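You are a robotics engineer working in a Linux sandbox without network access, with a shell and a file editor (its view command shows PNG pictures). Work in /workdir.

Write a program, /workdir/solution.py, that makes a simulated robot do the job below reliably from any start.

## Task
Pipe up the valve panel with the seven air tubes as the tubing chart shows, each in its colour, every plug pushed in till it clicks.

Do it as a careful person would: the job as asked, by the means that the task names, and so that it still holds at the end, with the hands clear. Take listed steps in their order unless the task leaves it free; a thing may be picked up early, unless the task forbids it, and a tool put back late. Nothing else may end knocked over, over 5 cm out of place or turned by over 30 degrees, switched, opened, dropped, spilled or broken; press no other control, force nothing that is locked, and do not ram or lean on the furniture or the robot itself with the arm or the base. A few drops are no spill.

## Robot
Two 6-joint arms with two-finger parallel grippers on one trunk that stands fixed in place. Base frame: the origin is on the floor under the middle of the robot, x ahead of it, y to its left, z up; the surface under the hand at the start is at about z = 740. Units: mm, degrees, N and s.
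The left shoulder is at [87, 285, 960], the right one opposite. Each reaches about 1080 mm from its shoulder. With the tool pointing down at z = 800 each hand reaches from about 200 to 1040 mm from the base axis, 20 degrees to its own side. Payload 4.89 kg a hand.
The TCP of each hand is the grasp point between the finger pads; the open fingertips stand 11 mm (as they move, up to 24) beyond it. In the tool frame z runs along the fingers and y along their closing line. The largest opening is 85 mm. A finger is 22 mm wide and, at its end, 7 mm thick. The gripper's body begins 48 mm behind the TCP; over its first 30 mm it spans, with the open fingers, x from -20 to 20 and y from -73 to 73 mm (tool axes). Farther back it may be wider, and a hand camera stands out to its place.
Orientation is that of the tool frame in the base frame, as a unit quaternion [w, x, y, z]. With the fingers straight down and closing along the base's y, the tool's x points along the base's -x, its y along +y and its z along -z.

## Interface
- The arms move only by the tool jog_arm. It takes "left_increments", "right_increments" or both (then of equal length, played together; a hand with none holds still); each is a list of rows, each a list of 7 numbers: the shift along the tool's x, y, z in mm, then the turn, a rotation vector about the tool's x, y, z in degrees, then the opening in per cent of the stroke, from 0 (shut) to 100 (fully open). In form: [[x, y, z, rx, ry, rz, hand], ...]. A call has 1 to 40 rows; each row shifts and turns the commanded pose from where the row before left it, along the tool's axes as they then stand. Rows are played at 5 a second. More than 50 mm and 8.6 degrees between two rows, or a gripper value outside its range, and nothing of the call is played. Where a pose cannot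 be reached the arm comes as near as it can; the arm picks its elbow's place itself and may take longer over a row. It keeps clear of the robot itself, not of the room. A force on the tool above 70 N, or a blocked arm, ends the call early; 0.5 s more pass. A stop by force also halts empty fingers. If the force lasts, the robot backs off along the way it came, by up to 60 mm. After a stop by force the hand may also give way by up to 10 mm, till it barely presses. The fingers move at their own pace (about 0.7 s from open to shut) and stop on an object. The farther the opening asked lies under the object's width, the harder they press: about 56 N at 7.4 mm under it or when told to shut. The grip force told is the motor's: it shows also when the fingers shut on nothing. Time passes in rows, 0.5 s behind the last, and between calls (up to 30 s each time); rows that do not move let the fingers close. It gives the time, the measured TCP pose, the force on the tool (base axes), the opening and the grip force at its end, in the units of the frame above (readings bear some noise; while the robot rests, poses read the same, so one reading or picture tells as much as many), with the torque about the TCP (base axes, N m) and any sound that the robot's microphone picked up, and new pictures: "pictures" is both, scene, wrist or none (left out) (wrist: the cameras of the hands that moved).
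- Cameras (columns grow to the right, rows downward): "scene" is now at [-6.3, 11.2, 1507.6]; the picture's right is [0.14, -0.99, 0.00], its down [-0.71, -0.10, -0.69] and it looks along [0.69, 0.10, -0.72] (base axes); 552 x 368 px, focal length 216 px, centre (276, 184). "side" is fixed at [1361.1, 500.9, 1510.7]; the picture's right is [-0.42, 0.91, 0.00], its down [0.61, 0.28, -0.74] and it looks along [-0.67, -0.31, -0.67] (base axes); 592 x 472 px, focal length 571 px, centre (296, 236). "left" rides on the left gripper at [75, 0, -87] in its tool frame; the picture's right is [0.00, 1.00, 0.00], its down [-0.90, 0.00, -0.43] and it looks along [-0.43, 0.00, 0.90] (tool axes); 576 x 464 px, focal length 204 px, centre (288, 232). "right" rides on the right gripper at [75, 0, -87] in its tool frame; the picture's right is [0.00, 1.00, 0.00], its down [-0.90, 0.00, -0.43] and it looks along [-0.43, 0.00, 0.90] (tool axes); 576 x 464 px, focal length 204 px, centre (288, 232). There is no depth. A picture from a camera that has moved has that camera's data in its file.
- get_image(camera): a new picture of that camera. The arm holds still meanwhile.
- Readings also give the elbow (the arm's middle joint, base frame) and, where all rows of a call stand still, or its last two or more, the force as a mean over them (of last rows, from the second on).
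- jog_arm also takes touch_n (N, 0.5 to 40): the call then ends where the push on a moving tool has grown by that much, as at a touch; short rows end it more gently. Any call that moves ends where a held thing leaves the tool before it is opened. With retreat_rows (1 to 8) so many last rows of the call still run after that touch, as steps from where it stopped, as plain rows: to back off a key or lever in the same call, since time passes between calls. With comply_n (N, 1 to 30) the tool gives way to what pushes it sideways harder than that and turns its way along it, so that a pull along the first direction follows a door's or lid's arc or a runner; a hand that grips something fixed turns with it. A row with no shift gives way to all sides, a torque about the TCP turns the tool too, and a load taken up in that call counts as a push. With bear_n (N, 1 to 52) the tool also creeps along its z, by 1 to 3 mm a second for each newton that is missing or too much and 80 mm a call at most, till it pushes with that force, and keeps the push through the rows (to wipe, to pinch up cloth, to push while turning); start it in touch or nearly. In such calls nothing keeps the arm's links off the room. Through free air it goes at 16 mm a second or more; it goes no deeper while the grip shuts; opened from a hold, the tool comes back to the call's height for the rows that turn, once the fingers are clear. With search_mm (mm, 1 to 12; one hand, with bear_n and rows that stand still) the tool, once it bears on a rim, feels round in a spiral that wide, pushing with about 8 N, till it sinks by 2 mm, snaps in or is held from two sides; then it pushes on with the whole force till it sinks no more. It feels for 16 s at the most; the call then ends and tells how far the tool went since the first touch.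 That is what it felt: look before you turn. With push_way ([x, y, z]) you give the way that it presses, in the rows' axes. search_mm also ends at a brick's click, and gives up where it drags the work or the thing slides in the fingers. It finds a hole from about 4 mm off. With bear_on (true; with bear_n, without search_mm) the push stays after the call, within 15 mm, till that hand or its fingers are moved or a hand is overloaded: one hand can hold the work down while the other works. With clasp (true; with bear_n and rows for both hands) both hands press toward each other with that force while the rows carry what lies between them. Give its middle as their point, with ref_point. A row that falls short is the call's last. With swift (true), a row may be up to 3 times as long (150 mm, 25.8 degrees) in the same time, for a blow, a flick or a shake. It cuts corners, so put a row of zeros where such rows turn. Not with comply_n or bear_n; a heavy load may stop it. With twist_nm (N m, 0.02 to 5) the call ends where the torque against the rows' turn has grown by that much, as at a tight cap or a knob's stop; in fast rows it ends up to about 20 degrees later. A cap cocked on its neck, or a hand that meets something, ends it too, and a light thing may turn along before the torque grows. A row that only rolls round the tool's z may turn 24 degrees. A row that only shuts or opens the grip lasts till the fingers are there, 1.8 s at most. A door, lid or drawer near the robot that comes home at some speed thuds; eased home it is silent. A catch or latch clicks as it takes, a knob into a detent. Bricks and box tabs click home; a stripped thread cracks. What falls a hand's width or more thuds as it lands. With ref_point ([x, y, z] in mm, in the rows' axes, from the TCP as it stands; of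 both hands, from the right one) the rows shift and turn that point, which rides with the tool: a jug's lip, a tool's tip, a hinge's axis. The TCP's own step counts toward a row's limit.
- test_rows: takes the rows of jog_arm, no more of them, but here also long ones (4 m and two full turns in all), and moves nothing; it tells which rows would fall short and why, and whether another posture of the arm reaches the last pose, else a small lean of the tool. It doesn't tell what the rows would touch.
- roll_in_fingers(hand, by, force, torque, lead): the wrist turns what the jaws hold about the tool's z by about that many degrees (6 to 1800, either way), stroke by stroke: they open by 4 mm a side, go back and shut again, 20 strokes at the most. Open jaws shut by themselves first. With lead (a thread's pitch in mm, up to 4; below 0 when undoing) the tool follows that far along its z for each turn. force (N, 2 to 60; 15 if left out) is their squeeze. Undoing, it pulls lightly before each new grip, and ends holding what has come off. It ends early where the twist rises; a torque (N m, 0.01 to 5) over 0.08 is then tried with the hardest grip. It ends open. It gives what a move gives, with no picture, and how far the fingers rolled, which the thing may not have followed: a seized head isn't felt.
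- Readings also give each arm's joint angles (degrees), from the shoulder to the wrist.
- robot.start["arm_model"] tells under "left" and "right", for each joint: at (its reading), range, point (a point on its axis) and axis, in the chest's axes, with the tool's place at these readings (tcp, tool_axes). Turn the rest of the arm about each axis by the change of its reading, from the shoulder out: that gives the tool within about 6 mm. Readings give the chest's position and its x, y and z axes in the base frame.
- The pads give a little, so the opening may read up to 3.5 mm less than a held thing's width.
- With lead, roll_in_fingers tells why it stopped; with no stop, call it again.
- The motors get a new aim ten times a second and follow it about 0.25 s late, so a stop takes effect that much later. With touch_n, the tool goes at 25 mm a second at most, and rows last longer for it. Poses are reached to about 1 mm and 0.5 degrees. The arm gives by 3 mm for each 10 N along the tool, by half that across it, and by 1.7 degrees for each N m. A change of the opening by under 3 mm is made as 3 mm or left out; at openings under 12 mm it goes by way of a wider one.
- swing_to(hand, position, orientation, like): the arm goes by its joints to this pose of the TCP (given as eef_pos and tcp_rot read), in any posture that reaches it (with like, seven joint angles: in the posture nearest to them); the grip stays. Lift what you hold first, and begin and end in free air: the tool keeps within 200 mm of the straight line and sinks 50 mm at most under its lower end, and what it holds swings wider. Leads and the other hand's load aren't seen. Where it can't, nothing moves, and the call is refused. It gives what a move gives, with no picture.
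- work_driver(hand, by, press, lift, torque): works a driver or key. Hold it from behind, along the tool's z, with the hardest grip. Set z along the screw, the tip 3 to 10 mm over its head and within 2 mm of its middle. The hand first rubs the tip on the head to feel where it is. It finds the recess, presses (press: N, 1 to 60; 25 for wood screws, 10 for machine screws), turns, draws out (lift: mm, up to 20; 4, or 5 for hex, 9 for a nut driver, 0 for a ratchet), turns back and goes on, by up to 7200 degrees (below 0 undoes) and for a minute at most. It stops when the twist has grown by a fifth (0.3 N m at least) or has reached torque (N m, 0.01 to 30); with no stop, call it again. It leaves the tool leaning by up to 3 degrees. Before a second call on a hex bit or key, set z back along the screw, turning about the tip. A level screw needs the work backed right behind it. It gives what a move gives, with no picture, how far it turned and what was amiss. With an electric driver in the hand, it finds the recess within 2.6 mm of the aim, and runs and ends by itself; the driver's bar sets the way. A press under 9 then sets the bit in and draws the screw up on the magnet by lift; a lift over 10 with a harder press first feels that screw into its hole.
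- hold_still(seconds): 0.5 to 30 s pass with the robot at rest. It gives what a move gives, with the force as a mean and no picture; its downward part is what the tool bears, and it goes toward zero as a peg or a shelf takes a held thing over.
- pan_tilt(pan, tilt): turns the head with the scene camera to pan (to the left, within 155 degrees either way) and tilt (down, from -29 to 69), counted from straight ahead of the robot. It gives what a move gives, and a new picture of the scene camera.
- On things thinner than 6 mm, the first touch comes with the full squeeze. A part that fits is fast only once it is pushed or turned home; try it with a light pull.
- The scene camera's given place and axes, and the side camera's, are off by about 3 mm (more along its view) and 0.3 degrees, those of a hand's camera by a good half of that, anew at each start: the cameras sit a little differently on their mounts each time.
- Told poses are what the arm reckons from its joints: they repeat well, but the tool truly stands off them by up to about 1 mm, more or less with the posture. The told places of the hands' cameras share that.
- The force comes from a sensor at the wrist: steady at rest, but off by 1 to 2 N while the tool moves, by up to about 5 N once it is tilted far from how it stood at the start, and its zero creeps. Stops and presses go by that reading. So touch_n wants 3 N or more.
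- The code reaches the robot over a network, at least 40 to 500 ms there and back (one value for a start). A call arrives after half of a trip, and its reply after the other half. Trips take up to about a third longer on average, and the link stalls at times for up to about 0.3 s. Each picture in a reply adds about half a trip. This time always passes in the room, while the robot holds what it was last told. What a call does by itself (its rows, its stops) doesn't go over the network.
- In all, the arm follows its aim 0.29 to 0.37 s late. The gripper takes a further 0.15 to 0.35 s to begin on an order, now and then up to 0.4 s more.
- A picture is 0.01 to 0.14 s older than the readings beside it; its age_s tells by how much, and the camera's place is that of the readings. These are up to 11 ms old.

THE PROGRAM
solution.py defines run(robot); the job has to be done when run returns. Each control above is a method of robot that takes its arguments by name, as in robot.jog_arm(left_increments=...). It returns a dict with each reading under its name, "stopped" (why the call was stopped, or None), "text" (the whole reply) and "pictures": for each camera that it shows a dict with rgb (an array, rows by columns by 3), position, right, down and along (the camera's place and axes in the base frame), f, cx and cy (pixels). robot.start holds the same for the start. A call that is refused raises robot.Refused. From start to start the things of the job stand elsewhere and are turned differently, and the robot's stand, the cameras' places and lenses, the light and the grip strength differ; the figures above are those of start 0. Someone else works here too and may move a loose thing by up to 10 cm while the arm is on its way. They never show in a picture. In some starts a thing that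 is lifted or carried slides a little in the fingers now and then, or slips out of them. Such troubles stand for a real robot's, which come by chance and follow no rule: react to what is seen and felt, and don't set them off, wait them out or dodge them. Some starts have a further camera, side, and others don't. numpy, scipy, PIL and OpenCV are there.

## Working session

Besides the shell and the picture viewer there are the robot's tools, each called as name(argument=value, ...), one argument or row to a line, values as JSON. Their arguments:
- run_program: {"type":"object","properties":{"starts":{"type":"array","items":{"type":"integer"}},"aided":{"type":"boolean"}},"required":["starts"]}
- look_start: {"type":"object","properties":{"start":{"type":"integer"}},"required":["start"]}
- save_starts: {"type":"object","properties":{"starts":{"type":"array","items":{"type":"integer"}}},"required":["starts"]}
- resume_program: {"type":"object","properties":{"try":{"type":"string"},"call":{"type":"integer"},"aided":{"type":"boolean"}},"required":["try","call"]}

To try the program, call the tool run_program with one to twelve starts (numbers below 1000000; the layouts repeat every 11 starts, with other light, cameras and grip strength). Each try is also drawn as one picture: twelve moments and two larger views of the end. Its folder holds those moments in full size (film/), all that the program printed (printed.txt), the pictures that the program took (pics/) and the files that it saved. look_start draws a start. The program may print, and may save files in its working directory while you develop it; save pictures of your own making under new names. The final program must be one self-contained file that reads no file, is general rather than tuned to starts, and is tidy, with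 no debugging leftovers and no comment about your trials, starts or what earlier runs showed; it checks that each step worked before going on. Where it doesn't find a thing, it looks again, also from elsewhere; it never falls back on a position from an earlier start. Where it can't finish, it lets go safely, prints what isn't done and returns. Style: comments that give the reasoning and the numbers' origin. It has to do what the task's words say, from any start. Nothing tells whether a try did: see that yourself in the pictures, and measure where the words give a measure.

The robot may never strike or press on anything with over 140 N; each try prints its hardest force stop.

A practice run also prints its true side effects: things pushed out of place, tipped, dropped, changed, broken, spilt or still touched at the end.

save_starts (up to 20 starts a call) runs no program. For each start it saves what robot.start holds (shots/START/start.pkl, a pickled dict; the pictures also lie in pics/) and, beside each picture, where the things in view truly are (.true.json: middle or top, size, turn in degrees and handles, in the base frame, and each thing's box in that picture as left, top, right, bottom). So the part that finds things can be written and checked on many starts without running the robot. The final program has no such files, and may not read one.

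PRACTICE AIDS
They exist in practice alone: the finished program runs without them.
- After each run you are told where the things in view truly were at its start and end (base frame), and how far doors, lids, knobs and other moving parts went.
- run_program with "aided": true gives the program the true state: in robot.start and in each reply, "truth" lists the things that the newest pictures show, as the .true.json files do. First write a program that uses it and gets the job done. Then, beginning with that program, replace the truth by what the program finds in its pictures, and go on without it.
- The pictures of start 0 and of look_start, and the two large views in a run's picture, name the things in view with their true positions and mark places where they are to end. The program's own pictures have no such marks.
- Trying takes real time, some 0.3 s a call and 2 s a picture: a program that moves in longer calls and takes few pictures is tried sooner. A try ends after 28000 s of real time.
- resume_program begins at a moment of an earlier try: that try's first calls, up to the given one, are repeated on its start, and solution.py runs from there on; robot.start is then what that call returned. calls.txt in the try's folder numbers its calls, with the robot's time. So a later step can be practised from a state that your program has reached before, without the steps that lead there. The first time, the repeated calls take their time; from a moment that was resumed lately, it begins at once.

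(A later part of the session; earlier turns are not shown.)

```bash
cd /workdir && cat build.sh && cat src/a_head.py src/b_geom.py && cat src/d_arms.py
```

```text
#!/bin/bash
# usage: build.sh job-file [final]
cd /workdir
cat src/a_head.py src/b_geom.py src/c_vision.py src/d_arms.py src/$1 > /tmp/all.py
if [ "$2" = final ]; then grep -v '^ *\(DEBUG\|TRUTH\)' /tmp/all.py > solution.py; else cat /tmp/all.py src/dbg.py $2 > solution.py; fi
python -m py_compile solution.py && wc -l solution.py
"""Pipe up the valve panel with its seven air tubes.

Plan. The plugs lie flat but go in from above, and a tube that hangs from one
end presents its other plug upright, ready to be taken. So for each tube one
hand lifts a plug off the table, the other takes the plug that hangs below, the
two trade heights, and the first hand takes its own plug anew, now upright too.
Both hands then carry the tube to its two ports, find both holes, and only then
push the plugs home. Whatever slips on the way is taken again by the same steps.

Units are mm, degrees and N. All finding is done with the two hand cameras.
"""
import cv2
import numpy as np
from scipy.optimize import least_squares
from scipy.spatial.transform import Rotation

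X, Y, Z = np.eye(3)
HANDS = ("left", "right")
SIDE = {"left": 1, "right": -1}
OTHER = {"left": "right", "right": "left"}

# The panel's build, measured from pictures: the top of each port's blue collar
# from that of port 1A (x to the back, y to the left, z up). Where the panel
# stands is found anew every time.
PORTS = {
    "AIR OUT": (24, 112, -3.5), "AIR IN": (0, 35, -8),
    "1A": (0, 0, 0), "1B": (0, -34, 0), "2A": (0, -68, 0),
    "2B": (0, -102, 0), "3A": (0, -136, 0), "3B": (0, -170, 0),
    "RED OPEN": (70, 95, -2), "RED SHUT": (70, 61, -2),
    "TEAL OPEN": (70, -50, -2), "TEAL SHUT": (70, -84, -2),
    "BLACK OPEN": (70, -195, -2), "BLACK SHUT": (70, -229, -2),
}
MODEL = np.array(list(PORTS.values()), float)
TABLE = -57                      # the table top, in the panel's frame
TABLE_ABOUT = 740                # its height in the base frame, as told
PLATE = (-51, 159, -326, 228)    # x and y span of the base plate, 8 mm thick
FITTINGS = (-48, 159, -250, 185)  # the part of it that the fittings stand on
BENCH = (-232, 150, -695, 595)   # the table top in front of the chart, less a rim

# A plug: a steel stem, then the coloured sleeve that the fingers hold.
STEM, HALF_SLEEVE, SLEEVE_RADIUS = 14, 12, 6.5


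# ---------------------------------------------------------------- geometry

def unit(v):
    return v / np.linalg.norm(v, axis=-1, keepdims=True)


def heading(azimuth):
    """Level unit vector(s) that many degrees to the left of straight ahead."""
    a = np.radians(azimuth)
    return np.stack([np.cos(a), np.sin(a), np.zeros_like(a)], -1)


def azimuth_of(v):
    return float(np.degrees(np.arctan2(v[1], v[0])))


def wrap(angle):
    return (angle + 180) % 360 - 180


def attitude(azimuth, lean):
    """Tool axes with the fingers leaning from straight down toward the azimuth.

    The jaws close on a level line, and the camera trails below the hand, from
    where it sees a held plug's stem and the port under it.
    """
    turn = Rotation.from_euler("yz", [-lean, azimuth], degrees=True).as_matrix()
    return turn @ np.diag([-1.0, 1.0, -1.0])


def grid(*axes):
    return np.stack(np.meshgrid(*axes, indexing="ij"), -1).reshape(-1, len(axes))


class Panel:
    """The panel's frame: origin on port 1A, turned by yaw about the vertical."""

    def __init__(self, origin, yaw):
        self.origin, self.yaw = np.array(origin, float), float(yaw)
        self.axes = np.stack([heading(self.yaw), heading(self.yaw + 90), Z], 1)

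    def to_base(self, local):
        return np.asarray(local, float) @ self.axes.T + self.origin

    def to_local(self, points):
        return (points - self.origin) @ self.axes

    def port(self, name):
        return self.to_base(PORTS[name])

    def outside(self, points, span):
        """Level distance of points from a rectangle of the panel; below 0 inside."""
        p = self.to_local(points)
        return np.max([span[0] - p[..., 0], p[..., 0] - span[1],
                       span[2] - p[..., 1], p[..., 1] - span[3]], axis=0)


# ------------------------------------------------------------------ motion

class Trouble(Exception):
    """A step did not work out; the caller takes stock and tries again."""


class Pose:
    """Where a tool is to be: TCP position, and azimuth and lean as in attitude()."""

    def __init__(self, position, azimuth, lean):
        self.position, self.azimuth, self.lean = np.array(position, float), azimuth, lean
        self.axes = attitude(azimuth, lean)

    def shifted(self, by):
        return Pose(self.position + by, self.azimuth, self.lean)

    def leaned(self, by, pivot):
        """This pose with more lean, turned about a point that rides with the tool."""
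        offset = attitude(self.azimuth, self.lean + by) @ self.axes.T @ (self.position - pivot)
        return Pose(pivot + offset, self.azimuth, self.lean + by)

    def toward(self, goal, share):
        return Pose(self.position + share * (goal.position - self.position),
                    self.azimuth + share * (goal.azimuth - self.azimuth),
                    self.lean + share * (goal.lean - self.lean))


class Arms:
    """Moves both hands to poses in the base frame, by the robot's relative rows."""

    def __init__(self, robot):
        self.robot, self.reply = robot, robot.start
        self.opening = {h: 85.0 for h in HANDS}
        self.mount = {h: np.zeros(6) for h in HANDS}
        self.sounds = ""
        self.aim, self.pose = {}, {}       # the commanded (position, axes), and that as a Pose
        for hand in HANDS:
            self.set_aim(hand, *self.measured(hand), 0)

    def measured(self, hand):
        w, x, y, z = self.reply[hand + "_tcp_rot"]
        return np.array(self.reply[hand + "_eef_pos"], float), Rotation.from_quat([x, y, z, w]).as_matrix()

    def gap(self, hand):
        return self.reply[hand + "_finger_gap"]

    def set_aim(self, hand, position, axes, about):
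        azimuth = about + wrap(azimuth_of(axes[:, 1]) - 90 - about)
        lean = np.degrees(np.arctan2(axes[:, 2] @ heading(azimuth), -axes[2, 2]))
        self.aim[hand], self.pose[hand] = (position, axes), Pose(position, azimuth, lean)

    def move(self, *legs, opening=None, pace=45, touch=None, pressing=False, look=False):
        """Go through legs, each {hand: Pose}; returns True if a touch ended the move.

        pace is the longest row in mm; touch a force that ends the move; pressing
        says that the tool is meant to fall short, against something firm.
        """
        self.opening.update(opening or {})
        hands = [h for h in HANDS if h in (opening or {}) or any(h in leg for leg in legs)]
        paths = {h: [self.pose[h]] for h in hands}
        for leg in legs or [{}]:
            ends = {h: (paths[h][-1], leg.get(h, paths[h][-1])) for h in hands}
            # A row may turn by 8.6 degrees at most.
            rows = max(max(np.linalg.norm(b.position - a.position) / pace,
                           np.hypot(b.azimuth - a.azimuth, b.lean - a.lean) / 7.5, 1)
                       for a, b in ends.values())
            # Free moves start and end softly, which makes their middle 1.5 times as fast.
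            soft = rows > 1 and not (touch or pressing)
            shares = np.linspace(0, 1, int(np.ceil(rows * (1.5 if soft else 1))) + 1)[1:]
            for h, (a, b) in ends.items():
                paths[h] += [a.toward(b, s * s * (3 - 2 * s) if soft else s) for s in shares]
        self.play(paths, touch, look)
        stopped = self.reply["stopped"]
        short = {h: self.follow(h, paths[h], pressing) for h in hands}
        DEBUG_MOVE(self, hands, paths)
        if stopped and not (touch and "as much as was asked" in stopped):
            raise Trouble(stopped)
        if not stopped and not pressing and max(short.values()) > 6:
            raise Trouble("a hand fell %.0f mm short of its aim" % max(short.values()))
        return bool(stopped)

    def play(self, paths, touch, look):
        rows = {}
        for hand, path in paths.items():
            poses = [self.aim[hand]] + [(p.position, p.axes) for p in path[1:]]
            rows[hand + "_increments"] = [
                np.r_[a.T @ (q - p), np.degrees(Rotation.from_matrix(a.T @ b).as_rotvec()),
                      self.opening[hand] / 0.85].tolist()
                for (p, a), (q, b) in zip(poses, poses[1:])]
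        self.sounds = ""
        for first in range(0, len(path) - 1, 40):       # 40 rows to a call
            options = {"touch_n": touch} if touch else {}
            if look and first + 40 >= len(path) - 1:
                options["pictures"] = "wrist"
            self.reply = self.robot.jog_arm(**{k: v[first:first + 40] for k, v in rows.items()}, **options)
            self.sounds += str(self.reply.get("heard") or "")
            if self.reply["stopped"]:
                break

    def follow(self, hand, path, pressing):
        """Keep track of the robot's commanded pose; returns how far the hand fell short."""
        position, axes = self.measured(hand)
        goal, stopped = path[-1], self.reply["stopped"]
        short = np.linalg.norm(position - goal.position)
        if stopped or (short > 3 and not pressing):
            # The robot then commands the place where the tool got to.
            goal = min(path, key=lambda p: np.linalg.norm(position - p.position))
            axes = goal.axes if "row's line" in (stopped or "") else axes
        elif pressing:
            position, axes = goal.position, goal.axes
        else:
            # Poses are met with a scatter of 1 mm; going part way to the reading
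            # keeps the reckoning from drifting without taking that scatter over.
            position = goal.position + 0.4 * (position - goal.position)
            axes = Rotation.from_rotvec(0.4 * Rotation.from_matrix(axes @ goal.axes.T).as_rotvec()).as_matrix() @ goal.axes
        self.set_aim(hand, position, axes, goal.azimuth)
        return short

    def view(self, hand):
        """The hand camera's picture from where it stands now."""
        picture = self.reply.get("pictures", {}).get(hand)
        if picture is None:
            picture = self.robot.get_image(camera=hand)["pictures"][hand]
        return View(picture, self.mount[hand])
```

```bash
cd /workdir && cat src/c_vision.py
```

```text
# ------------------------------------------------------------------ vision

class View:
    """One picture of a hand camera, with the camera's place."""

    def __init__(self, picture, mount=np.zeros(6)):
        self.picture = picture
        self.rgb = np.asarray(picture["rgb"], np.float32)
        self.maps = {}
        self.remount(mount)

    def remount(self, mount):
        """Correct the told place by a shift and a turn in the camera's own axes."""
        told = np.array([self.picture[k] for k in ("right", "down", "along")], float).T
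        self.position = np.array(self.picture["position"], float) + told @ mount[:3]
        self.axes = told @ Rotation.from_rotvec(np.radians(mount[3:])).as_matrix()

    def project(self, points):
        q = (points - self.position) @ self.axes
        centre = np.array([self.picture["cx"], self.picture["cy"]])
        return centre + self.picture["f"] * q[..., :2] / np.maximum(q[..., 2:], 1)

    def likeness(self, kind):
        """Per pixel, from 0 to 1, how much it looks like a tube of that colour.

        A colour's excess over the root of its brightness changes least between
        shade and glare: blue and yellow plastic give 4.5 to 8.5, the beige table
        and the grey metal under 2.3. Black plastic is both darker and greyer than
        the table, which a shadow is not. The "plain" kinds are the bare excess of
        a colour: blur leaves their edges in place, whatever lies behind.
        """
        if kind not in self.maps:
            r, g, b = cv2.split(cv2.GaussianBlur(self.rgb, (0, 0), 0.6))
            if kind == "plain blue":
                value = (b - r) / 130
            elif kind == "plain yellow":
                value = (np.minimum(r, g) - b) / 130
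            elif kind == "blue":
                value = ((b - r) / np.sqrt(b + r + 10) - 1.3) / 4
            elif kind == "yellow":
                value = ((np.minimum(r, g) - b) / np.sqrt(np.minimum(r, g) + b + 10) - 2.2) / 3
            else:
                bright, warm = np.maximum(np.maximum(r, g), b), (r + g - 2 * b) / (r + g + 2 * b + 20)
                around = np.maximum(cv2.medianBlur(bright.astype(np.uint8), 51), 0.7 * np.percentile(bright, 75))
                table = max(np.percentile(warm[bright > np.percentile(bright, 65)], 60), 0.05)
                dark = cv2.morphologyEx((1.02 - bright / around) / 0.25, cv2.MORPH_CLOSE, np.ones((3, 3)))
                value = np.min([dark, (0.9 - warm / table) / 0.5, (warm + 0.16) / 0.06], axis=0)
            self.maps[kind] = np.clip(value, 0, 1.5 if "plain" in kind else 1).astype(np.float32)
        return self.maps[kind]

    def sample(self, kind, points):
        """Likeness at the places where these points show; 0 outside the picture."""
        image = self.likeness(kind)
        u, v = np.moveaxis(self.project(points) - 0.5, -1, 0)
        inside = (u >= 0) & (v >= 0) & (u < image.shape[1] - 1) & (v < image.shape[0] - 1)
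        u, v = u * inside, v * inside
        i, j = v.astype(int), u.astype(int)
        s, t = u - j, v - i
        return inside * ((image[i, j] * (1 - s) + image[i, j + 1] * s) * (1 - t)
                         + (image[i + 1, j] * (1 - s) + image[i + 1, j + 1] * s) * t)

    def on_circle(self, kind, centres, radius):
        """Likeness round level circles, twelve values for each centre."""
        return self.sample(kind, centres[..., None, :] + radius * heading(np.arange(0, 360, 30)))


def find_panel(views):
    """Rough place of the panel from its pattern of 14 blue dots, or None."""
    step = 3
    xs, ys = np.arange(400, 1200, step), np.arange(-700, 700, step)
    points = grid(xs, ys, [TABLE_ABOUT - TABLE - 3]).astype(float)
    dots = np.zeros((len(xs), len(ys)), np.float32)
    for view in views:
        top = view.sample("plain blue", points).reshape(dots.shape).astype(np.float32)
        spot = cv2.GaussianBlur(top, (0, 0), 4 / step) - cv2.GaussianBlur(top, (0, 0), 12 / step)
        # The cap keeps a few strong blots (plugs, the chart) from outweighing the pattern.
        dots = np.maximum(dots, np.clip(spot / 0.15, 0, 1))
    dots = cv2.GaussianBlur(dots, (0, 0), 1)
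    best_score, best = 0, None
    for yaw in np.arange(-30, 31, 1.0):
        shifts = np.round(Panel((0, 0, 0), yaw).to_base(MODEL)[:, :2] / step).astype(int)
        score = np.mean([np.roll(dots, -shift, (0, 1)) for shift in shifts], axis=0)
        i, j = np.unravel_index(score.argmax(), score.shape)
        if score[i, j] > best_score:
            best_score, best = score[i, j], Panel((xs[i], ys[j], TABLE_ABOUT - TABLE), yaw)
    DEBUG("coarse", best_score, best.origin, best.yaw)
    return best if best_score > 0.5 else None


def find_collar(view, near, reach):
    """The middle of the free collar within reach of a point, at its height, or None.

    A collar is a blue ring from 4 to 8 mm round a grey bore. The bore is the mark
    to go by, as the ring's outside is drawn out by its wall in a slanting view.
    """
    centre = near
    for span, step in ((reach, 0.75), (0.8, 0.1)):
        offsets = np.arange(-span, span + 0.01, step)
        centres = centre + grid(offsets, offsets, [0])
        ring = view.on_circle("plain blue", centres, 5.6)
        bore = view.on_circle("plain blue", centres, 2.6).mean(-1)
        best = np.argmax(ring.mean(-1) - bore)
        centre = centres[best]
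    middle = view.sample("plain blue", centre)
    # A ring that is blue all round is neither partly hidden nor a piece of tube.
    whole = ring[best].min() > max(0.25, 0.45 * ring[best].max())
    return centre if whole and middle < 0.7 * ring[best].mean() else None


def calibrate(views, panel):
    """Fit the panel's place and the camera's mount to the collars that views show.

    Returns (panel, mount), or None if too few collars agree. The mount is held
    near its told place by the stated scatter of about 2 mm and 0.2 degrees.
    """
    x = np.r_[panel.origin, panel.yaw, np.zeros(6)]

    def misses(x):
        ports = Panel(x[:3], x[3]).to_base(MODEL)
        out = []
        for view, (indices, pixels) in zip(views, seen):
            view.remount(x[4:])
            out.append((view.project(ports[indices]) - pixels).ravel())
        return np.concatenate(out + [x[4:7] * 0.3 / 2, x[7:] * 0.3 / 0.2])

    for reach in (9, 3):
        seen = []
        for view in views:
            view.remount(x[4:])
            found = [find_collar(view, p, reach) for p in Panel(x[:3], x[3]).to_base(MODEL)]
            indices = [i for i, p in enumerate(found) if p is not None]
            seen.append((indices, view.project(np.reshape([found[i] for i in indices], (-1, 3)))))
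        if sum(len(indices) for indices, _ in seen) < 16:
            return None
        x = least_squares(misses, x, loss="soft_l1", f_scale=0.3).x
    DEBUG("calib", [len(i) for i, _ in seen], x, np.median(np.abs(misses(x))))
    return (Panel(x[:3], x[3]), x[4:]) if np.median(np.abs(misses(x))) < 0.7 else None


def outline(view, centres, axes, grow):
    """Points on the outline of sleeves (grown by so many mm) as the view sees them.

    These are both flanks, the far end's rim, and just the corners of the near
    end, whose middle lies behind steel.
    """
    sight = unit(centres - view.position)
    away = axes * np.sign(np.sum(axes * sight, -1, keepdims=True) + 1e-9)
    across = unit(np.cross(away, sight))
    t, a = np.linspace(-0.85, 0.85, 9), np.radians([35, 60, 90, 120, 145, -35, -145])
    along = np.r_[t * HALF_SLEEVE, t * HALF_SLEEVE, np.sign(a) * (HALF_SLEEVE + grow)]
    side = np.r_[np.ones(9), -np.ones(9), np.cos(a)] * (SLEEVE_RADIUS + grow)
    rim = np.r_[np.zeros(18), np.sin(a)] * (SLEEVE_RADIUS + grow)
    return (centres[:, None] + along[:, None] * away[:, None] + side[:, None] * across[:, None]
            + rim[:, None] * np.cross(away, across)[:, None])


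def sleeve_match(views, kind, centres, axes, band):
    """How well sleeves so placed fit: colour just inside the outline, none just outside."""
    return np.mean([(view.sample(kind, outline(view, centres, axes, -band))
                     - view.sample(kind, outline(view, centres, axes, band))).mean(-1)
                    for view in views], axis=0)


def refine_sleeve(views, colour, centre, axis, shifts, tilts):
    """Climb to the best fit, moving along shifts and tilting the axis toward tilts."""
    shifts, tilts = np.reshape(shifts, (-1, 3)), np.reshape(tilts, (-1, 3))
    moves = grid(*[(0, -1, 1)] * (len(shifts) + len(tilts)))
    for step, band in ((1.5, 2.5), (0.7, 1.6), (0.3, 1.2), (0.12, 1.0)):
        for _ in range(8):
            centres = centre + step * moves[:, :len(shifts)] @ shifts
            axes = unit(axis + step / HALF_SLEEVE * moves[:, len(shifts):] @ tilts)
            best = sleeve_match(views, "plain " + colour, centres, axes, band).argmax()
            centre, axis = centres[best], axes[best]
            if best == 0:
                break
    return sleeve_match(views, colour, centre[None], axis[None], 2.5)[0], centre, axis


def find_sleeves(views, colour, points, directions, shifts):
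    """Sleeves near any of these points and directions: (match, centre, axis), best first."""
    for view in views:
        # A sleeve is 13 mm thick and a tube 4: only a sleeve covers this cross.
        cross = 3.5 * np.array([view.axes[:, 0], view.axes[:, 1], -view.axes[:, 0], -view.axes[:, 1]])
        points = points[view.sample(colour, points) > 0.45]
        points = points[view.sample(colour, points[:, None] + cross).min(-1) > 0.3]
    if not len(points):
        return []
    scores = np.array([sleeve_match(views, colour, points, np.tile(d, (len(points), 1)), 3)
                       for d in directions])
    left, found = scores.max(0), []
    while left.max() > 0.3 and len(found) < 20:
        best = left.argmax()
        axis = directions[scores[:, best].argmax()]
        tilts = [X, Y] if len(shifts) == 3 else np.cross(Z, axis)
        found.append(refine_sleeve(views, colour, points[best], axis, shifts, tilts))
        left[np.linalg.norm(points - points[best], axis=1) < HALF_SLEEVE] = 0
    found.sort(key=lambda sleeve: -sleeve[0])
    return [sleeve for i, sleeve in enumerate(found)
            if all(np.linalg.norm(sleeve[1] - better[1]) > 9 for better in found[:i])]


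def tube_beyond(view, colour, centre, way):
    """How clearly a tube runs on from a sleeve's end that way (past its 4 mm steel ring)."""
    across = unit(np.cross(way, centre - view.position))
    places = centre + np.arange(18, 26, 2)[:, None, None] * way + np.arange(-3, 4)[:, None] * across
    return view.sample(colour, places).max(1).mean()


def find_hanging(views, colour, near, reach):
    """The plug that hangs within reach of a point: (centre, axis toward its tip), or None."""
    offsets = np.arange(-reach, reach + 1, 3.0)
    points = near + grid(offsets, offsets, offsets)
    points = points[points[:, 2] > TABLE_ABOUT + 35]        # not those on the table
    directions = unit(np.r_[[-Z], 0.3 * heading(np.arange(0, 360, 60)) - Z,
                            0.7 * heading(np.arange(0, 360, 30)) - Z])
    for match, centre, axis in find_sleeves(views, colour, points, directions, [X, Y, Z]):
        DEBUG("hanging", round(match, 2), centre, axis * 57.3, [tube_beyond(v, colour, centre, -axis) for v in views])
        if match > 0.6:
            return centre, axis
    return None


def find_lying(view, colour, panel, reach):
    """Plugs that lie in the open: (drawback, centre, axis toward the tip), best first."""
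    points = panel.to_base(grid(np.arange(*BENCH[:2], 3), np.arange(*BENCH[2:], 3), [0]))
    points = points[np.linalg.norm((points - view.position)[:, :2], axis=1) < reach]
    points[:, 2] = panel.origin[2] + TABLE + SLEEVE_RADIUS + 8 * (panel.outside(points, PLATE) < 0)
    # The fingertips show 20 px below the picture's middle.
    points = points[view.project(points)[:, 1] < view.picture["cy"] + 14]
    # What shows on or behind the fittings (up to 80 mm high) is no lying plug.
    sight = view.position - points
    for height in (0, 40, 80):
        keep = panel.outside(points + sight * height / sight[:, 2:], FITTINGS) > 0
        points, sight = points[keep], sight[keep]
    plugs = []
    for match, centre, axis in find_sleeves([view], colour, points, heading(np.arange(0, 180, 15)), [X, Y]):
        behind, ahead = (tube_beyond(view, colour, centre, way) for way in (-axis, axis))
        if ahead > behind:
            behind, ahead, axis = ahead, behind, -axis
        # The open fingers come down 13 to 21 mm from the axis and sweep inward.
        beside = grid(np.arange(-12, 13, 3), np.r_[-23:-10:2, 11:24:2]) @ [axis, np.cross(Z, axis)] + centre
        clutter = np.max([view.sample(kind, beside - 3 * Z) for kind in ("blue", "yellow", "black")], 0)
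        if match < 0.45 or behind < 0.25 or np.mean(clutter > 0.5) > 0.5:
            continue
        on_plate_edge = np.ptp(np.sign(panel.outside(beside, PLATE))) > 0
        drawback = (4 * np.mean(clutter > 0.5) + 1.5 * on_plate_edge + (1 - match)
                    + 2 * max(0, 0.4 - (behind - ahead)) + (panel.outside(centre, FITTINGS) < 35))
        plugs.append((drawback, centre, axis))
        DEBUG("lying", colour, match, centre, azimuth_of(axis), behind, ahead, np.mean(clutter > 0.5), on_plate_edge, drawback)
    return sorted(plugs, key=lambda plug: plug[0])
```

```bash
cd /workdir && cat src/e_job.py
```

```text
# --------------------------------------------------------------------- job

# The tubing chart: colour, then (port, azimuth, lean) for the left and the right
# hand. A fitted tube stands as an arch 125 mm high, so the order works from the
# middle of the panel outward, and each hand leans away from the arches there are.
CHART = [
    ("yellow", ("TEAL SHUT", -60, 42), ("3B", 10, 35)),
    ("blue", ("TEAL OPEN", -60, 42), ("3A", 0, 35)),
    ("blue", ("2A", -10, 35), ("BLACK OPEN", 55, 35)),
    ("yellow", ("2B", 0, 35), ("BLACK SHUT", 55, 35)),
    ("yellow", ("RED SHUT", -60, 33), ("1B", -3, 35)),
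    ("blue", ("RED OPEN", -60, 33), ("1A", -3, 35)),
    ("black", ("AIR OUT", -85, 33), ("AIR IN", 0, 35)),
]

# Places in the panel's frame, as (x, y, z, azimuth, lean) for left and right.
CALIBRATION = [((60, 90, 110, 0, 10), (60, -190, 110, 0, 10)),
               ((40, 40, 80, -55, 30), (40, -150, 80, 55, 30)),
               ((10, 30, 60, -10, 30), (10, -170, 60, 10, 30)),
               ((60, 70, 90, -80, 15), (60, -190, 90, 80, 15))]
SURVEY = [((-100, 240, 190, 0, 5), (-100, -340, 190, 0, 5)),
          ((-100, 90, 190, -20, 0), (-100, -190, 190, 20, 0)),
          ((0, 380, 190, -30, 0), (0, -470, 190, 30, 0))]
STATION = (-150, -60, 55)        # where a hanging plug is taken: over the free table
GRASP_TURN = 60                  # there each hand faces this far inward
CLEAR = 190                      # a TCP this high passes over the arches

FINGERTIP = 23.5                 # the nearly shut fingertips, beyond the TCP
PINCH = 12                       # where a plug's axis crosses the fingers' centre line
SLEEVE_DROP = 8                  # the sleeve's middle below that, so the fingers clear the collar
TIP_DROP = SLEEVE_DROP + HALF_SLEEVE + STEM


def gripping(point, azimuth, lean):
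    """The pose whose fingers cross a plug's axis at this point."""
    return Pose(point - PINCH * attitude(azimuth, lean)[:, 2], azimuth, lean)


class Job:
    def __init__(self, robot):
        self.arms = Arms(robot)
        self.panel = {}                        # as each hand's own camera and joints see it
        self.grip = {h: None for h in HANDS}   # "flat", "upright", "askew", "tube" or None
        self.seated = set()                    # the hands whose plug has clicked home
        self.way_out = None                    # while among the ports: the poses to go back to
        self.missed = []                       # places where picking up came to nothing

    def local(self, hand, x, y, z, azimuth, lean):
        panel = self.panel[hand]
        return Pose(panel.to_base((x, y, z)), panel.yaw + azimuth, lean)

    def both(self, places):
        return {h: self.local(h, *place) for h, place in zip(HANDS, places)}

    def inward(self, hand, by):
        """An azimuth turned toward the other hand, which keeps the wrists apart."""
        return self.panel[hand].yaw - SIDE[hand] * by

    def has_sleeve(self, hand):
        """A 13 mm sleeve reads 12.7 between the shut pads, the bare tube 1.6."""
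        return self.arms.opening[hand] == 0 and 11 < self.arms.gap(hand) < 14

    def check_grips(self):
        for hand in HANDS:
            if self.grip[hand] not in (None, "tube") and not self.has_sleeve(hand):
                raise Trouble("the plug slipped from the %s hand" % hand)

    def carry(self, *legs, **options):
        touched = self.arms.move(*legs, **options)
        self.check_grips()
        return touched

    # ---- finding the panel

    def locate(self):
        arms = self.arms
        rough = find_panel([arms.view(h) for h in HANDS])
        self.panel = {h: rough for h in HANDS}
        views = {h: [] for h in HANDS}
        for places in CALIBRATION:
            arms.move(self.both(places), look=True)
            for hand in HANDS:
                views[hand].append(arms.view(hand))
        for hand in HANDS:
            self.panel[hand], arms.mount[hand] = calibrate(views[hand], rough)

    # ---- taking a tube

    def pick_pose(self, hand, centre, axis):
        """Fingers straight down over a lying sleeve, the camera on the side of its tip."""
        bearing = azimuth_of(centre - (60, 420 * SIDE[hand], 0))
        azimuth = bearing + wrap(azimuth_of(-axis) - bearing)
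        return Pose(centre + (FINGERTIP - SLEEVE_RADIUS) * Z, azimuth, 0), abs(azimuth - bearing)

    def choose(self, colour):
        """Look over the table; returns the hand and the plug that is best to take."""
        for places in SURVEY:
            self.arms.move(self.both(places), look=True)
            choices = []
            for hand in HANDS:
                view = self.arms.view(hand)
                for drawback, centre, axis in find_lying(view, colour, self.panel[hand], 420):
                    drawback += np.linalg.norm(centre - view.position) / 300
                    drawback += 2 * sum(np.linalg.norm(centre - place) < 20 for place in self.missed)
                    drawback += 3 * (self.pick_pose(hand, centre, axis)[1] > 150)
                    choices.append((drawback, hand, centre, axis))
            if choices:
                return min(choices, key=lambda choice: choice[0])[1:]
        raise Trouble("no %s plug to be seen" % colour)

    def pick(self, colour):
        """Lift a tube off the table by one plug."""
        arms = self.arms
        hand, centre, axis = self.choose(colour)
        panel = self.panel[hand]
        for _ in range(4):
            pose = self.pick_pose(hand, centre, axis)[0]
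            over = pose.shifted((panel.origin[2] + CLEAR - pose.position[2]) * Z)
            legs = [{hand: over}] if np.linalg.norm((arms.pose[hand].position - over.position)[:2]) > 20 else []
            arms.move(*legs, {hand: pose.shifted(80 * Z)}, opening={hand: 27}, look=True)
            plugs = find_lying(arms.view(hand), colour, panel, 220)
            self.missed.append(centre)
            if not plugs:
                raise Trouble("the plug is not where it seemed to be")
            before = centre, axis
            _, centre, axis = min(plugs, key=lambda plug: np.linalg.norm(plug[1] - centre) / 15 + plug[0])
            TRUTH(colour, centre + 7 * axis)
            if np.linalg.norm(centre - before[0]) < 12 and axis @ before[1] > 0.95:
                break
        pose = self.pick_pose(hand, centre, axis)[0]
        arms.move({hand: pose.shifted(18 * Z)}, pace=25)
        arms.move({hand: pose.shifted(-4 * Z)}, pace=3, touch=5, pressing=True)
        arms.move(opening={hand: 0})
        if not self.has_sleeve(hand):
            arms.move(opening={hand: 27})
            raise Trouble("the fingers did not shut on the sleeve alone")
        self.grip[hand], self.missed = "flat", []
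        # Rising toward the far end peels the tube off the table without dragging it.
        self.carry({hand: pose.shifted(200 * Z - 70 * axis)}, {hand: pose.shifted(385 * Z - 170 * axis)}, pace=35)

    def take_hanging(self, hand, colour, near, lean):
        """Take the plug that hangs near a point, so that it stands upright at that lean."""
        arms = self.arms
        for _ in range(3):
            # Seen along the table's length, the plug has plain table behind it.
            views = []
            for turn in (112, 86, GRASP_TURN):
                azimuth = self.inward(hand, turn)
                self.carry({hand: Pose(near - 55 * heading(azimuth) + 85 * Z, azimuth, 25)}, opening={hand: 85}, look=True)
                views.append(arms.view(hand))
            DEBUG_SIDE(arms.robot)
            plug = find_hanging(views, colour, near, 75)
            if plug and np.linalg.norm(plug[0] - near) < 35:
                break
            near = plug[0] if plug else near + 30 * Z
        else:
            raise Trouble("no hanging plug to be seen")
        centre, axis = plug
        TRUTH(colour, centre + 7 * axis)
        ahead = heading(azimuth)
        # Shutting rights a sideways tilt, but one along the fingers' plane stays: lean with it.
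        tilt = np.degrees(np.arctan2(axis @ ahead, -axis[2]))
        pose = gripping(centre - SLEEVE_DROP * axis, azimuth, lean + tilt)
        self.carry({hand: pose.shifted(-40 * ahead)}, opening={hand: 45})
        self.carry({hand: pose}, pace=15)
        arms.move(opening={hand: 0}, look=True)
        TRUTH_IN_HAND(arms, hand, colour, lean)
        if not self.has_sleeve(hand):
            self.let_go(hand)
            raise Trouble("the fingers missed the hanging plug")
        self.grip[hand] = "upright"

    def let_go(self, hand):
        """Open, and back away from the plug that the other hand keeps hanging."""
        pose = self.arms.pose[hand]
        self.grip[hand] = None
        self.arms.move(opening={hand: 50})
        self.carry({hand: pose.shifted(-65 * heading(pose.azimuth) + 10 * Z)})

    def take_tube(self, colour, leans):
        """From whatever the hands hold, come to hold both plugs upright."""
        if not any(self.grip.values()):
            self.pick(colour)
        if "upright" not in self.grip.values():
            upper = next(h for h in HANDS if self.grip[h])
            lower, azimuth = OTHER[upper], self.inward(upper, GRASP_TURN)
            station = self.panel[lower].to_base(STATION)
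            # From a flat grip the far plug hangs 68 mm ahead of the TCP and 305 below.
            self.carry({upper: Pose(station - 68 * heading(azimuth) + 305 * Z, azimuth, 0)}, pace=35)
            self.take_hanging(lower, colour, station, leans[lower])
        for lower in HANDS:
            if self.grip[lower] == "upright":
                continue
            # From an upright grip the tube arches over, and its far plug hangs some
            # 40 mm aside and 235 below. A plug is brought to point down there before
            # it is let go, since the tube keeps a bend that it is left with.
            upper = OTHER[lower]
            station, beside = self.panel[lower].to_base(STATION), SIDE[lower] * heading(self.panel[lower].yaw + 90)
            up, low = self.inward(upper, GRASP_TURN), self.inward(lower, GRASP_TURN)
            legs = [{upper: gripping(station + 110 * Z, up, leans[upper]),
                     lower: Pose(station + 170 * Z + 160 * beside, low, 35)},
                    {upper: gripping(station + 243 * Z, up, leans[upper])}]
            if self.grip[lower]:
                legs[1][lower] = gripping(station + 40 * beside, low, 75 if self.grip[lower] == "flat" else leans[lower])
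            self.carry(*legs)
            DEBUG_SIDE(self.arms.robot)
            if self.grip[lower]:
                self.let_go(lower)
            self.take_hanging(lower, colour, station + 40 * beside, leans[lower])

    # ---- plugging in

    def plug_in(self, colour, ends, height):
        """Carry both plugs to their ports, coming in from that height, and push them home."""
        arms = self.arms
        home = {h: gripping(self.panel[h].port(port) + TIP_DROP * Z, self.panel[h].yaw + azimuth, lean)
                for h, (port, azimuth, lean) in ends.items()}
        # Come in low and across the new arch, so that no hand descends on an old one.
        way = heading(0.7 * azimuth_of(np.cross(home["left"].position - home["right"].position, Z)))
        start = {h: home[h].shifted(height * Z - 130 * way) for h in HANDS}
        self.carry(start)
        DEBUG_SIDE(arms.robot)
        self.way_out = start
        if self.carry({h: home[h].shifted(10 * Z - 15 * way) for h in HANDS},
                      {h: home[h].shifted(10 * Z) for h in HANDS}, pace=5, touch=12, look=True):
            raise Trouble("something is in the way of the ports")
        DEBUG_SIDE(arms.robot)
        for hand in HANDS:
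            port = self.panel[hand].port(ends[hand][0])
            collar = find_collar(arms.view(hand), port, 4)
            DEBUG("collar", hand, None if collar is None else (collar - port) @ attitude(home[hand].azimuth, 0))
            TRUTH_IN_HAND(arms, hand, colour, ends[hand][2], port)
        # Both holes are found before either plug is pushed, so the tube is seldom half fitted.
        seekers = {h: self.holes(h, home[h], self.panel[h].port(ends[h][0])) for h in HANDS}
        found = {h: next(seekers[h], None) for h in HANDS}
        for hand in sorted(HANDS, key=lambda h: found[h] is not None):
            while found[hand] and not self.push(hand, found[hand]):
                found[hand] = next(seekers[hand], None)
            if not found[hand]:
                self.grip[hand] = "askew"
                raise Trouble("the plug does not go into " + ends[hand][0])

    def press(self, hand, pose, **options):
        """Press toward a pose, and note a plug that clicks home."""
        self.carry({hand: pose}, pace=5, pressing=True, **options)
        if "snap" in self.arms.sounds:
            self.seated.add(hand)

    def holes(self, hand, home, port):
        """Feel round the port; yields each pose at which the stem stands in its mouth."""
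        arms = self.arms
        ahead, beside = heading(home.azimuth), heading(home.azimuth + 90)
        # The mouth takes a stem from 2 mm off. The jaws centre a plug sideways, so
        # most of the doubt lies along the fingers' plane.
        for a, b in [(0, 0), (2.5, 0), (-2.5, 0), (5, 0), (-5, 0), (0, 2.5), (0, -2.5), (7.5, 0), (-7.5, 0)]:
            pose, now = home.shifted(a * ahead + b * beside), arms.pose[hand]
            if a or b:
                self.carry({hand: now.shifted((home.position[2] + 4 - now.position[2]) * Z)},
                           {hand: pose.shifted(4 * Z)}, pace=10)
            # The arm gives 3 mm for 10 N: on the rim this stops at once, in the mouth 5 to 7 mm down.
            self.press(hand, pose.shifted(-10 * Z))
            depth = home.position[2] - arms.measured(hand)[0][2]
            DEBUG("probe", hand, a, b, "depth", depth)
            if depth > 3 or hand in self.seated:
                yield pose
                # A plug that sits tilted in the fingers jams; one found short of
                # the port's place has its tip ahead, and wants less lean.
                for by in (-7, 7) if a < 0 else (7, -7):
                    turned = pose.leaned(by, port)
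                    self.press(hand, turned.shifted(-7 * Z))
                    yield turned

    def push(self, hand, pose):
        """Push a plug home from the mouth of its hole; True if it clicked."""
        for force in (30, 40):
            if hand not in self.seated:
                self.press(hand, pose.shifted(-50 * Z), touch=force)
                DEBUG("push", hand, force, "depth", pose.position[2] - self.arms.measured(hand)[0][2], self.arms.sounds)
        return hand in self.seated

    def withdraw(self):
        """Open a little and draw both hands out along their fingers, the way that hooks nothing."""
        arms = self.arms
        self.grip = {h: None for h in HANDS}
        arms.move(opening={h: 22 for h in HANDS})
        goal = {}
        for hand in HANDS:
            pose = arms.pose[hand]
            rise = self.panel[hand].origin[2] + CLEAR - pose.position[2]
            goal[hand] = pose.shifted(pose.axes[:, 2] * max(rise, 0) / pose.axes[2, 2])
        if arms.move(goal, pace=5, touch=8):
            raise Trouble("a hand is caught on a tube")
        self.seated, self.way_out = set(), None
        DEBUG_SIDE(arms.robot)

    # ---- setting things right

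    def take_stock(self):
        """Note which hands have lost their plug; the fingers may still pinch its tube."""
        for hand in HANDS:
            if self.grip[hand] and not self.has_sleeve(hand):
                self.grip[hand] = "tube" if self.arms.gap(hand) > 0.8 else None

    def lay_down(self):
        """Put the tube back on the free table, trailing it out lengthwise."""
        arms = self.arms
        holders = [h for h in HANDS if self.grip[h]]
        for hand in holders[1:]:
            self.let_go(hand)
        for hand in holders[:1]:
            side, other = SIDE[hand], OTHER[hand]
            x, y = STATION[:2]
            arms.move({hand: self.local(hand, x, y, 330, -60 * side, 20),
                       other: self.local(other, x, y - 280 * side, CLEAR, 45 * side, 10)}, pace=35)
            arms.move({hand: self.local(hand, x, y + 290 * side, TABLE + 75, -90 * side, 10)}, pace=25)
            arms.move({hand: arms.pose[hand].shifted(-38 * Z)}, pace=5, touch=5)
            self.grip[hand] = None
            arms.move(opening={hand: 40})
            arms.move({hand: arms.pose[hand].shifted((CLEAR - TABLE) * Z)})

    def recover(self, afresh):
        """Get clear of the panel with whatever is still held; afresh also lays that down."""
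        arms = self.arms
        self.take_stock()
        if self.way_out:
            # Straight up first, which draws a stem out of its port, even one that has clicked.
            arms.move({h: arms.pose[h].shifted((self.way_out[h].position[2] - 35 - arms.pose[h].position[2]) * Z)
                       for h in HANDS}, pace=5, pressing=True)
            self.seated = set()
            arms.move(self.way_out, pace=15)
            self.way_out = None
            self.take_stock()
        for hand in HANDS:
            if self.grip[hand] == "tube" and self.grip[OTHER[hand]]:
                self.let_go(hand)
        for hand in HANDS:
            if not self.grip[hand]:
                pose = arms.pose[hand]
                rise = max(self.panel[hand].origin[2] + CLEAR - pose.position[2], 0)
                aside = SIDE[hand] * 120 * Y if self.grip[OTHER[hand]] else 0
                arms.move({hand: pose.shifted(rise * Z + aside)}, opening={hand: 40})
        if afresh or not {"flat", "upright"} & set(self.grip.values()):
            self.lay_down()

    def fit(self, colour, ends):
        """Fit one tube, trying again after trouble; True if both plugs clicked home."""
        for attempt in range(9):
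            try:
                if len(self.seated) < 2:
                    if attempt:
                        self.recover(afresh=attempt % 3 == 0)
                    self.take_tube(colour, {h: ends[h][2] for h in HANDS})
                    self.plug_in(colour, ends, 50)
                self.withdraw()
                return True
            except Trouble as trouble:
                DEBUG("TROUBLE", trouble)
                print("%s tube to %s: %s" % (colour, ends["left"][0], trouble))
                DEBUG_SIDE(self.arms.robot)
                DEBUG_LIMIT()
        return False


def run(robot):
    job = Job(robot)
    job.locate()
    for colour, *ends in CHART:
        DEBUG("=====", colour, ends)
        if not job.fit(colour, dict(zip(HANDS, ends))):
            return
    print("done")
```

```bash
cd /workdir && cat src/dbg.py && cat t18.py && cat hang.py && cat sumry.py && cat show.py && cat frc.py && ls runs
```

```text
np.set_printoptions(precision=1, suppress=True, linewidth=190)
import pickle, sys, traceback
LOG = []
OUT = open('debug.txt', 'w')
def DEBUG(*a): print('     ', *[round(float(x), 2) if isinstance(x, (float, np.floating)) else x for x in a], file=OUT, flush=True)
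def DEBUG_MOVE(arms, hands, paths):
    r = arms.reply
    f = sys._getframe(2)
    if f.f_code.co_name == 'carry': f = f.f_back
    tag = f'{f.f_code.co_name}:{f.f_lineno}'
    for h in hands:
        p = np.array(r[h + '_eef_pos'])
        print(f'#{len(LOG)} {r["time"]} {tag} {h[0].upper()}', p, 'err', (p - paths[h][-1].position).round(1), 'az %.0f ln %.1f' % (arms.pose[h].azimuth, arms.pose[h].lean),
              'F', r[h + '_contact_force'], 'gap', r[h + '_finger_gap'], arms.sounds, (r['stopped'] or '').replace('the force on the tool changed by as much as was asked', 'TOUCH')[:90], file=OUT, flush=True)
def truth_near(colour, near):
    for o in LOG[::-1][:3]:
        L = [t for t in o.get('truth', []) if t['name'] == colour + ' tube plug']
        if L:
            t = min(L, key=lambda t: np.linalg.norm(t['centre'] - near))
            return t if np.linalg.norm(t['centre'] - near) < 40 else None
def TRUTH(colour, near):
    t = truth_near(colour, near)
    if t: DEBUG('   truth', t['centre'], 'tilt', t['tilt'], 'truth-est', (t['centre'] - near).round(1))
def TRUTH_IN_HAND(arms, hand, colour, lean, port=None):
    p, R = arms.measured(hand); ax = R @ [np.sin(np.radians(lean)), 0, np.cos(np.radians(lean))]
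    near = p + PINCH * R[:, 2] + (SLEEVE_DROP + 7) * ax
    t = truth_near(colour, near)
    if t:
        e = t['centre'] - near
        DEBUG('   inhand', hand, 'ahead/side/down', np.array([e @ np.cross(ax, R[:, 1]), e @ R[:, 1], e @ ax]), 'tilt', t['tilt'], 'expected tilt', np.degrees(np.arccos(min(1, -ax[2]))), '' if port is None else t['centre'] - port)
class Spy:
    def __init__(s, r): s._r = r; s.start = r.start; s.Refused = r.Refused
    def __getattr__(s, k):
        f = getattr(s._r, k)
        def g(**kw):
            o = f(**kw); LOG.append(o); return o
        return g
def DEBUG_SIDE(robot):
    if 'side' in robot.start['pictures']: robot.get_image(camera='side')
TROUBLES = []
class Enough(Exception): pass
def DEBUG_LIMIT():
    TROUBLES.append(1)
    if len(TROUBLES) >= 4: raise Enough()
_run = run
def run(robot):
    try: _run(Spy(robot))
    except Enough: print('enough')
    finally: pickle.dump([robot.start] + LOG, open('log.pkl', 'wb'))
from t14 import *
def square_up(views,colour,centre,axis):
    for _ in range(2):
        across=np.array([unit(np.cross(axis,centre-v.position)) for v in views])
        fits=[refine_sleeve([v],colour,centre,axis,a,a) for v,a in zip(views,across)]
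        A=np.r_[across,[axis]]
        d=np.array([[(c-centre)@a,x@a] for (_,c,x),a in zip(fits,across)]+[[0,0]])
        s=np.linalg.lstsq(A,d,rcond=None)[0]
        centre,axis=centre+s[:,0],unit(axis+s[:,1])
        res=(A@s-d)[:3]
        centre=refine_sleeve(views,colour,centre,axis,axis,[])[1]
    return centre,axis,res
for c in pickle.load(open('v/hang.pkl','rb')):
    if not c['T']: continue
    vs=[View(p,c['mount']) for p in c['pics']]
    f=find_hanging(vs,c['col'],c['near'],21)
    ce,ax,res=square_up(vs,c['col'],*f)
    print(c['d'][-2:],c['ks'][0],c['h'][0],c['col'][:3],'T',c['T']['tilt'],'old',(f[1][:2]*57.3).round(1),'new',(ax[:2]*57.3).round(1),'|%.1f|'%np.degrees(np.arccos(-ax[2])),'d',(c['T']['centre']-ce-7*ax).round(1),'res %.2f %.1f'%(res[1,0],res[1,1]*57.3))
from t14 import *
def cases(dirs):
    for d in dirs:
        L,C=setup(d); col=None; looks=[]
        for l in open(d+'/debug.txt'):
            w=l.split()
            if w[0]=='=====': col=w[1]
            if w[0][0]=='#' and 'take_hanging' in w[2] and 'ln 2' in l and 'gap 8' in l: looks.append((int(w[0][1:]),{'L':'left','R':'right'}[w[3]]))
            if w[0]=='hanging' and looks:
                h=looks[-1][1]; ks=[k for k,_ in looks[-3:]]; looks=[]
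                c=np.array(re.findall(r'\[([^]]*)\]',l)[0].split(),float)
                T=[t for t in L[ks[-1]].get('truth',[]) if t['name']==col+' tube plug' and np.linalg.norm(t['centre']-c)<25]
                yield dict(d=d,ks=ks,h=h,col=col,near=c,T=T[0] if T else None,pics=[L[k]['pictures'][h] for k in ks],mount=C[h][1],panel=(C[h][0].origin,C[h][0].yaw))
if __name__=='__main__':
    pickle.dump(list(cases(sys.argv[1:])),open('v/hang.pkl','wb'))
import sys,re
for d in sys.argv[1:]:
    print('#########',d); out=''
    for l in open(d+'/debug.txt'):
        w=l.split()
        if not w: continue
        if w[0].startswith('#'): n=w[0]; continue
        if w[0]=='=====': out+='\n== '+' '.join(re.findall("'([^']*)'",l))+' '+n+' '
        elif w[0]=='hanging': out+='\n  '+n+' H%s ax%s '%(w[1],re.findall(r'\[[^]]*\]',l)[1].replace('  ',' '))
        elif w[0]=='truth' and out.rstrip().endswith(']'): out+='T%s d%s '%(l.split('tilt')[1].split()[0],re.findall(r'\[[^]]*\]',l)[1].replace('  ',' '))
        elif w[0]=='inhand' and len(re.findall(r'\[[^]]*\]',l))>1: out+='in%s t%s '%(re.findall(r'\[[^]]*\]',l)[0].replace('  ',' '),l.split('tilt')[1].split()[0])
        elif w[0]=='collar': out+='\n  '+n+' '+w[1][0]+' c'+(re.findall(r'\[[^]]*\]',l)+['None'])[0].replace('  ',' ')+' '
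        elif w[0]=='probe': out+='%s(%s,%s)%.0f '%(w[1][0],w[2],w[3],float(w[5]))
        elif w[0]=='push': out+='%sP%.0f%s '%(w[1][0],float(w[4]),'!' if 'snap' in l else '')
        elif w[0]=='TROUBLE': out+='\n  '+n+' '+l.strip()[:90]+' '
    print(out)
import sys,pickle,numpy as np,cv2
from mont import mont
# usage: show.py run cols scale  idx:cam[:crop] ...
L=pickle.load(open('runs/'+sys.argv[1]+'/log.pkl','rb')); ims=[]
for a in sys.argv[4:]:
    k,c,*cr=a.split(':'); c={'l':'left','r':'right','s':'side'}[c]; k=int(k)
    while c not in L[k].get('pictures',{}): k+=1
    im=L[k]['pictures'][c]['rgb']
    if c!='side': im=im[::-1,::-1]
    if cr: im=cv2.resize(im[140:300,188:388].copy(),(576,464),interpolation=cv2.INTER_CUBIC)
    im=im.copy(); cv2.putText(im,'%d %s'%(k,c),(5,15),0,.5,(255,0,0)); ims.append(im)
mont(ims,int(sys.argv[2]),'v/a.png',float(sys.argv[3]))
import pickle,sys,numpy as np
L=pickle.load(open('/workdir/runs/'+sys.argv[1]+'/log.pkl','rb')); h=sys.argv[2]
tags={int(l.split()[0][1:]):l.split()[2]+l.split()[3] for l in open('/workdir/runs/'+sys.argv[1]+'/debug.txt') if l[0]=='#'}
for i in range(int(sys.argv[3]),int(sys.argv[4])+1):
    o=L[i]
    if h+'_eef_pos' not in o: continue
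    p=np.array(o[h+'_eef_pos']); T=[t for t in o.get('truth',[]) if 'plug' in t['name'] and np.linalg.norm(t['centre']-p)<45]
    T=min(T,key=lambda t:np.linalg.norm(t['centre']-p+[0,0,22])) if T else None
    print(i,tags.get(i),p,'F',o[h+'_contact_force'],'T',o[h+'_ft_torque'],o[h+'_finger_gap'],o[h+'_gripper_force'],T and (T['centre'],T['tilt'],'dz %.1f'%(p[2]-T['centre'][2])),o.get('heard') or '')
002_start0
003_start1
004_start1
005_start1
006_start1
007_start1
008_start1
009_start1
010_start0
010_start10
010_start2
010_start3
010_start5
010_start6
010_start7
010_start9
011_start1
011_start2
011_start9
012_start1
012_start2
012_start6
012_start9
```

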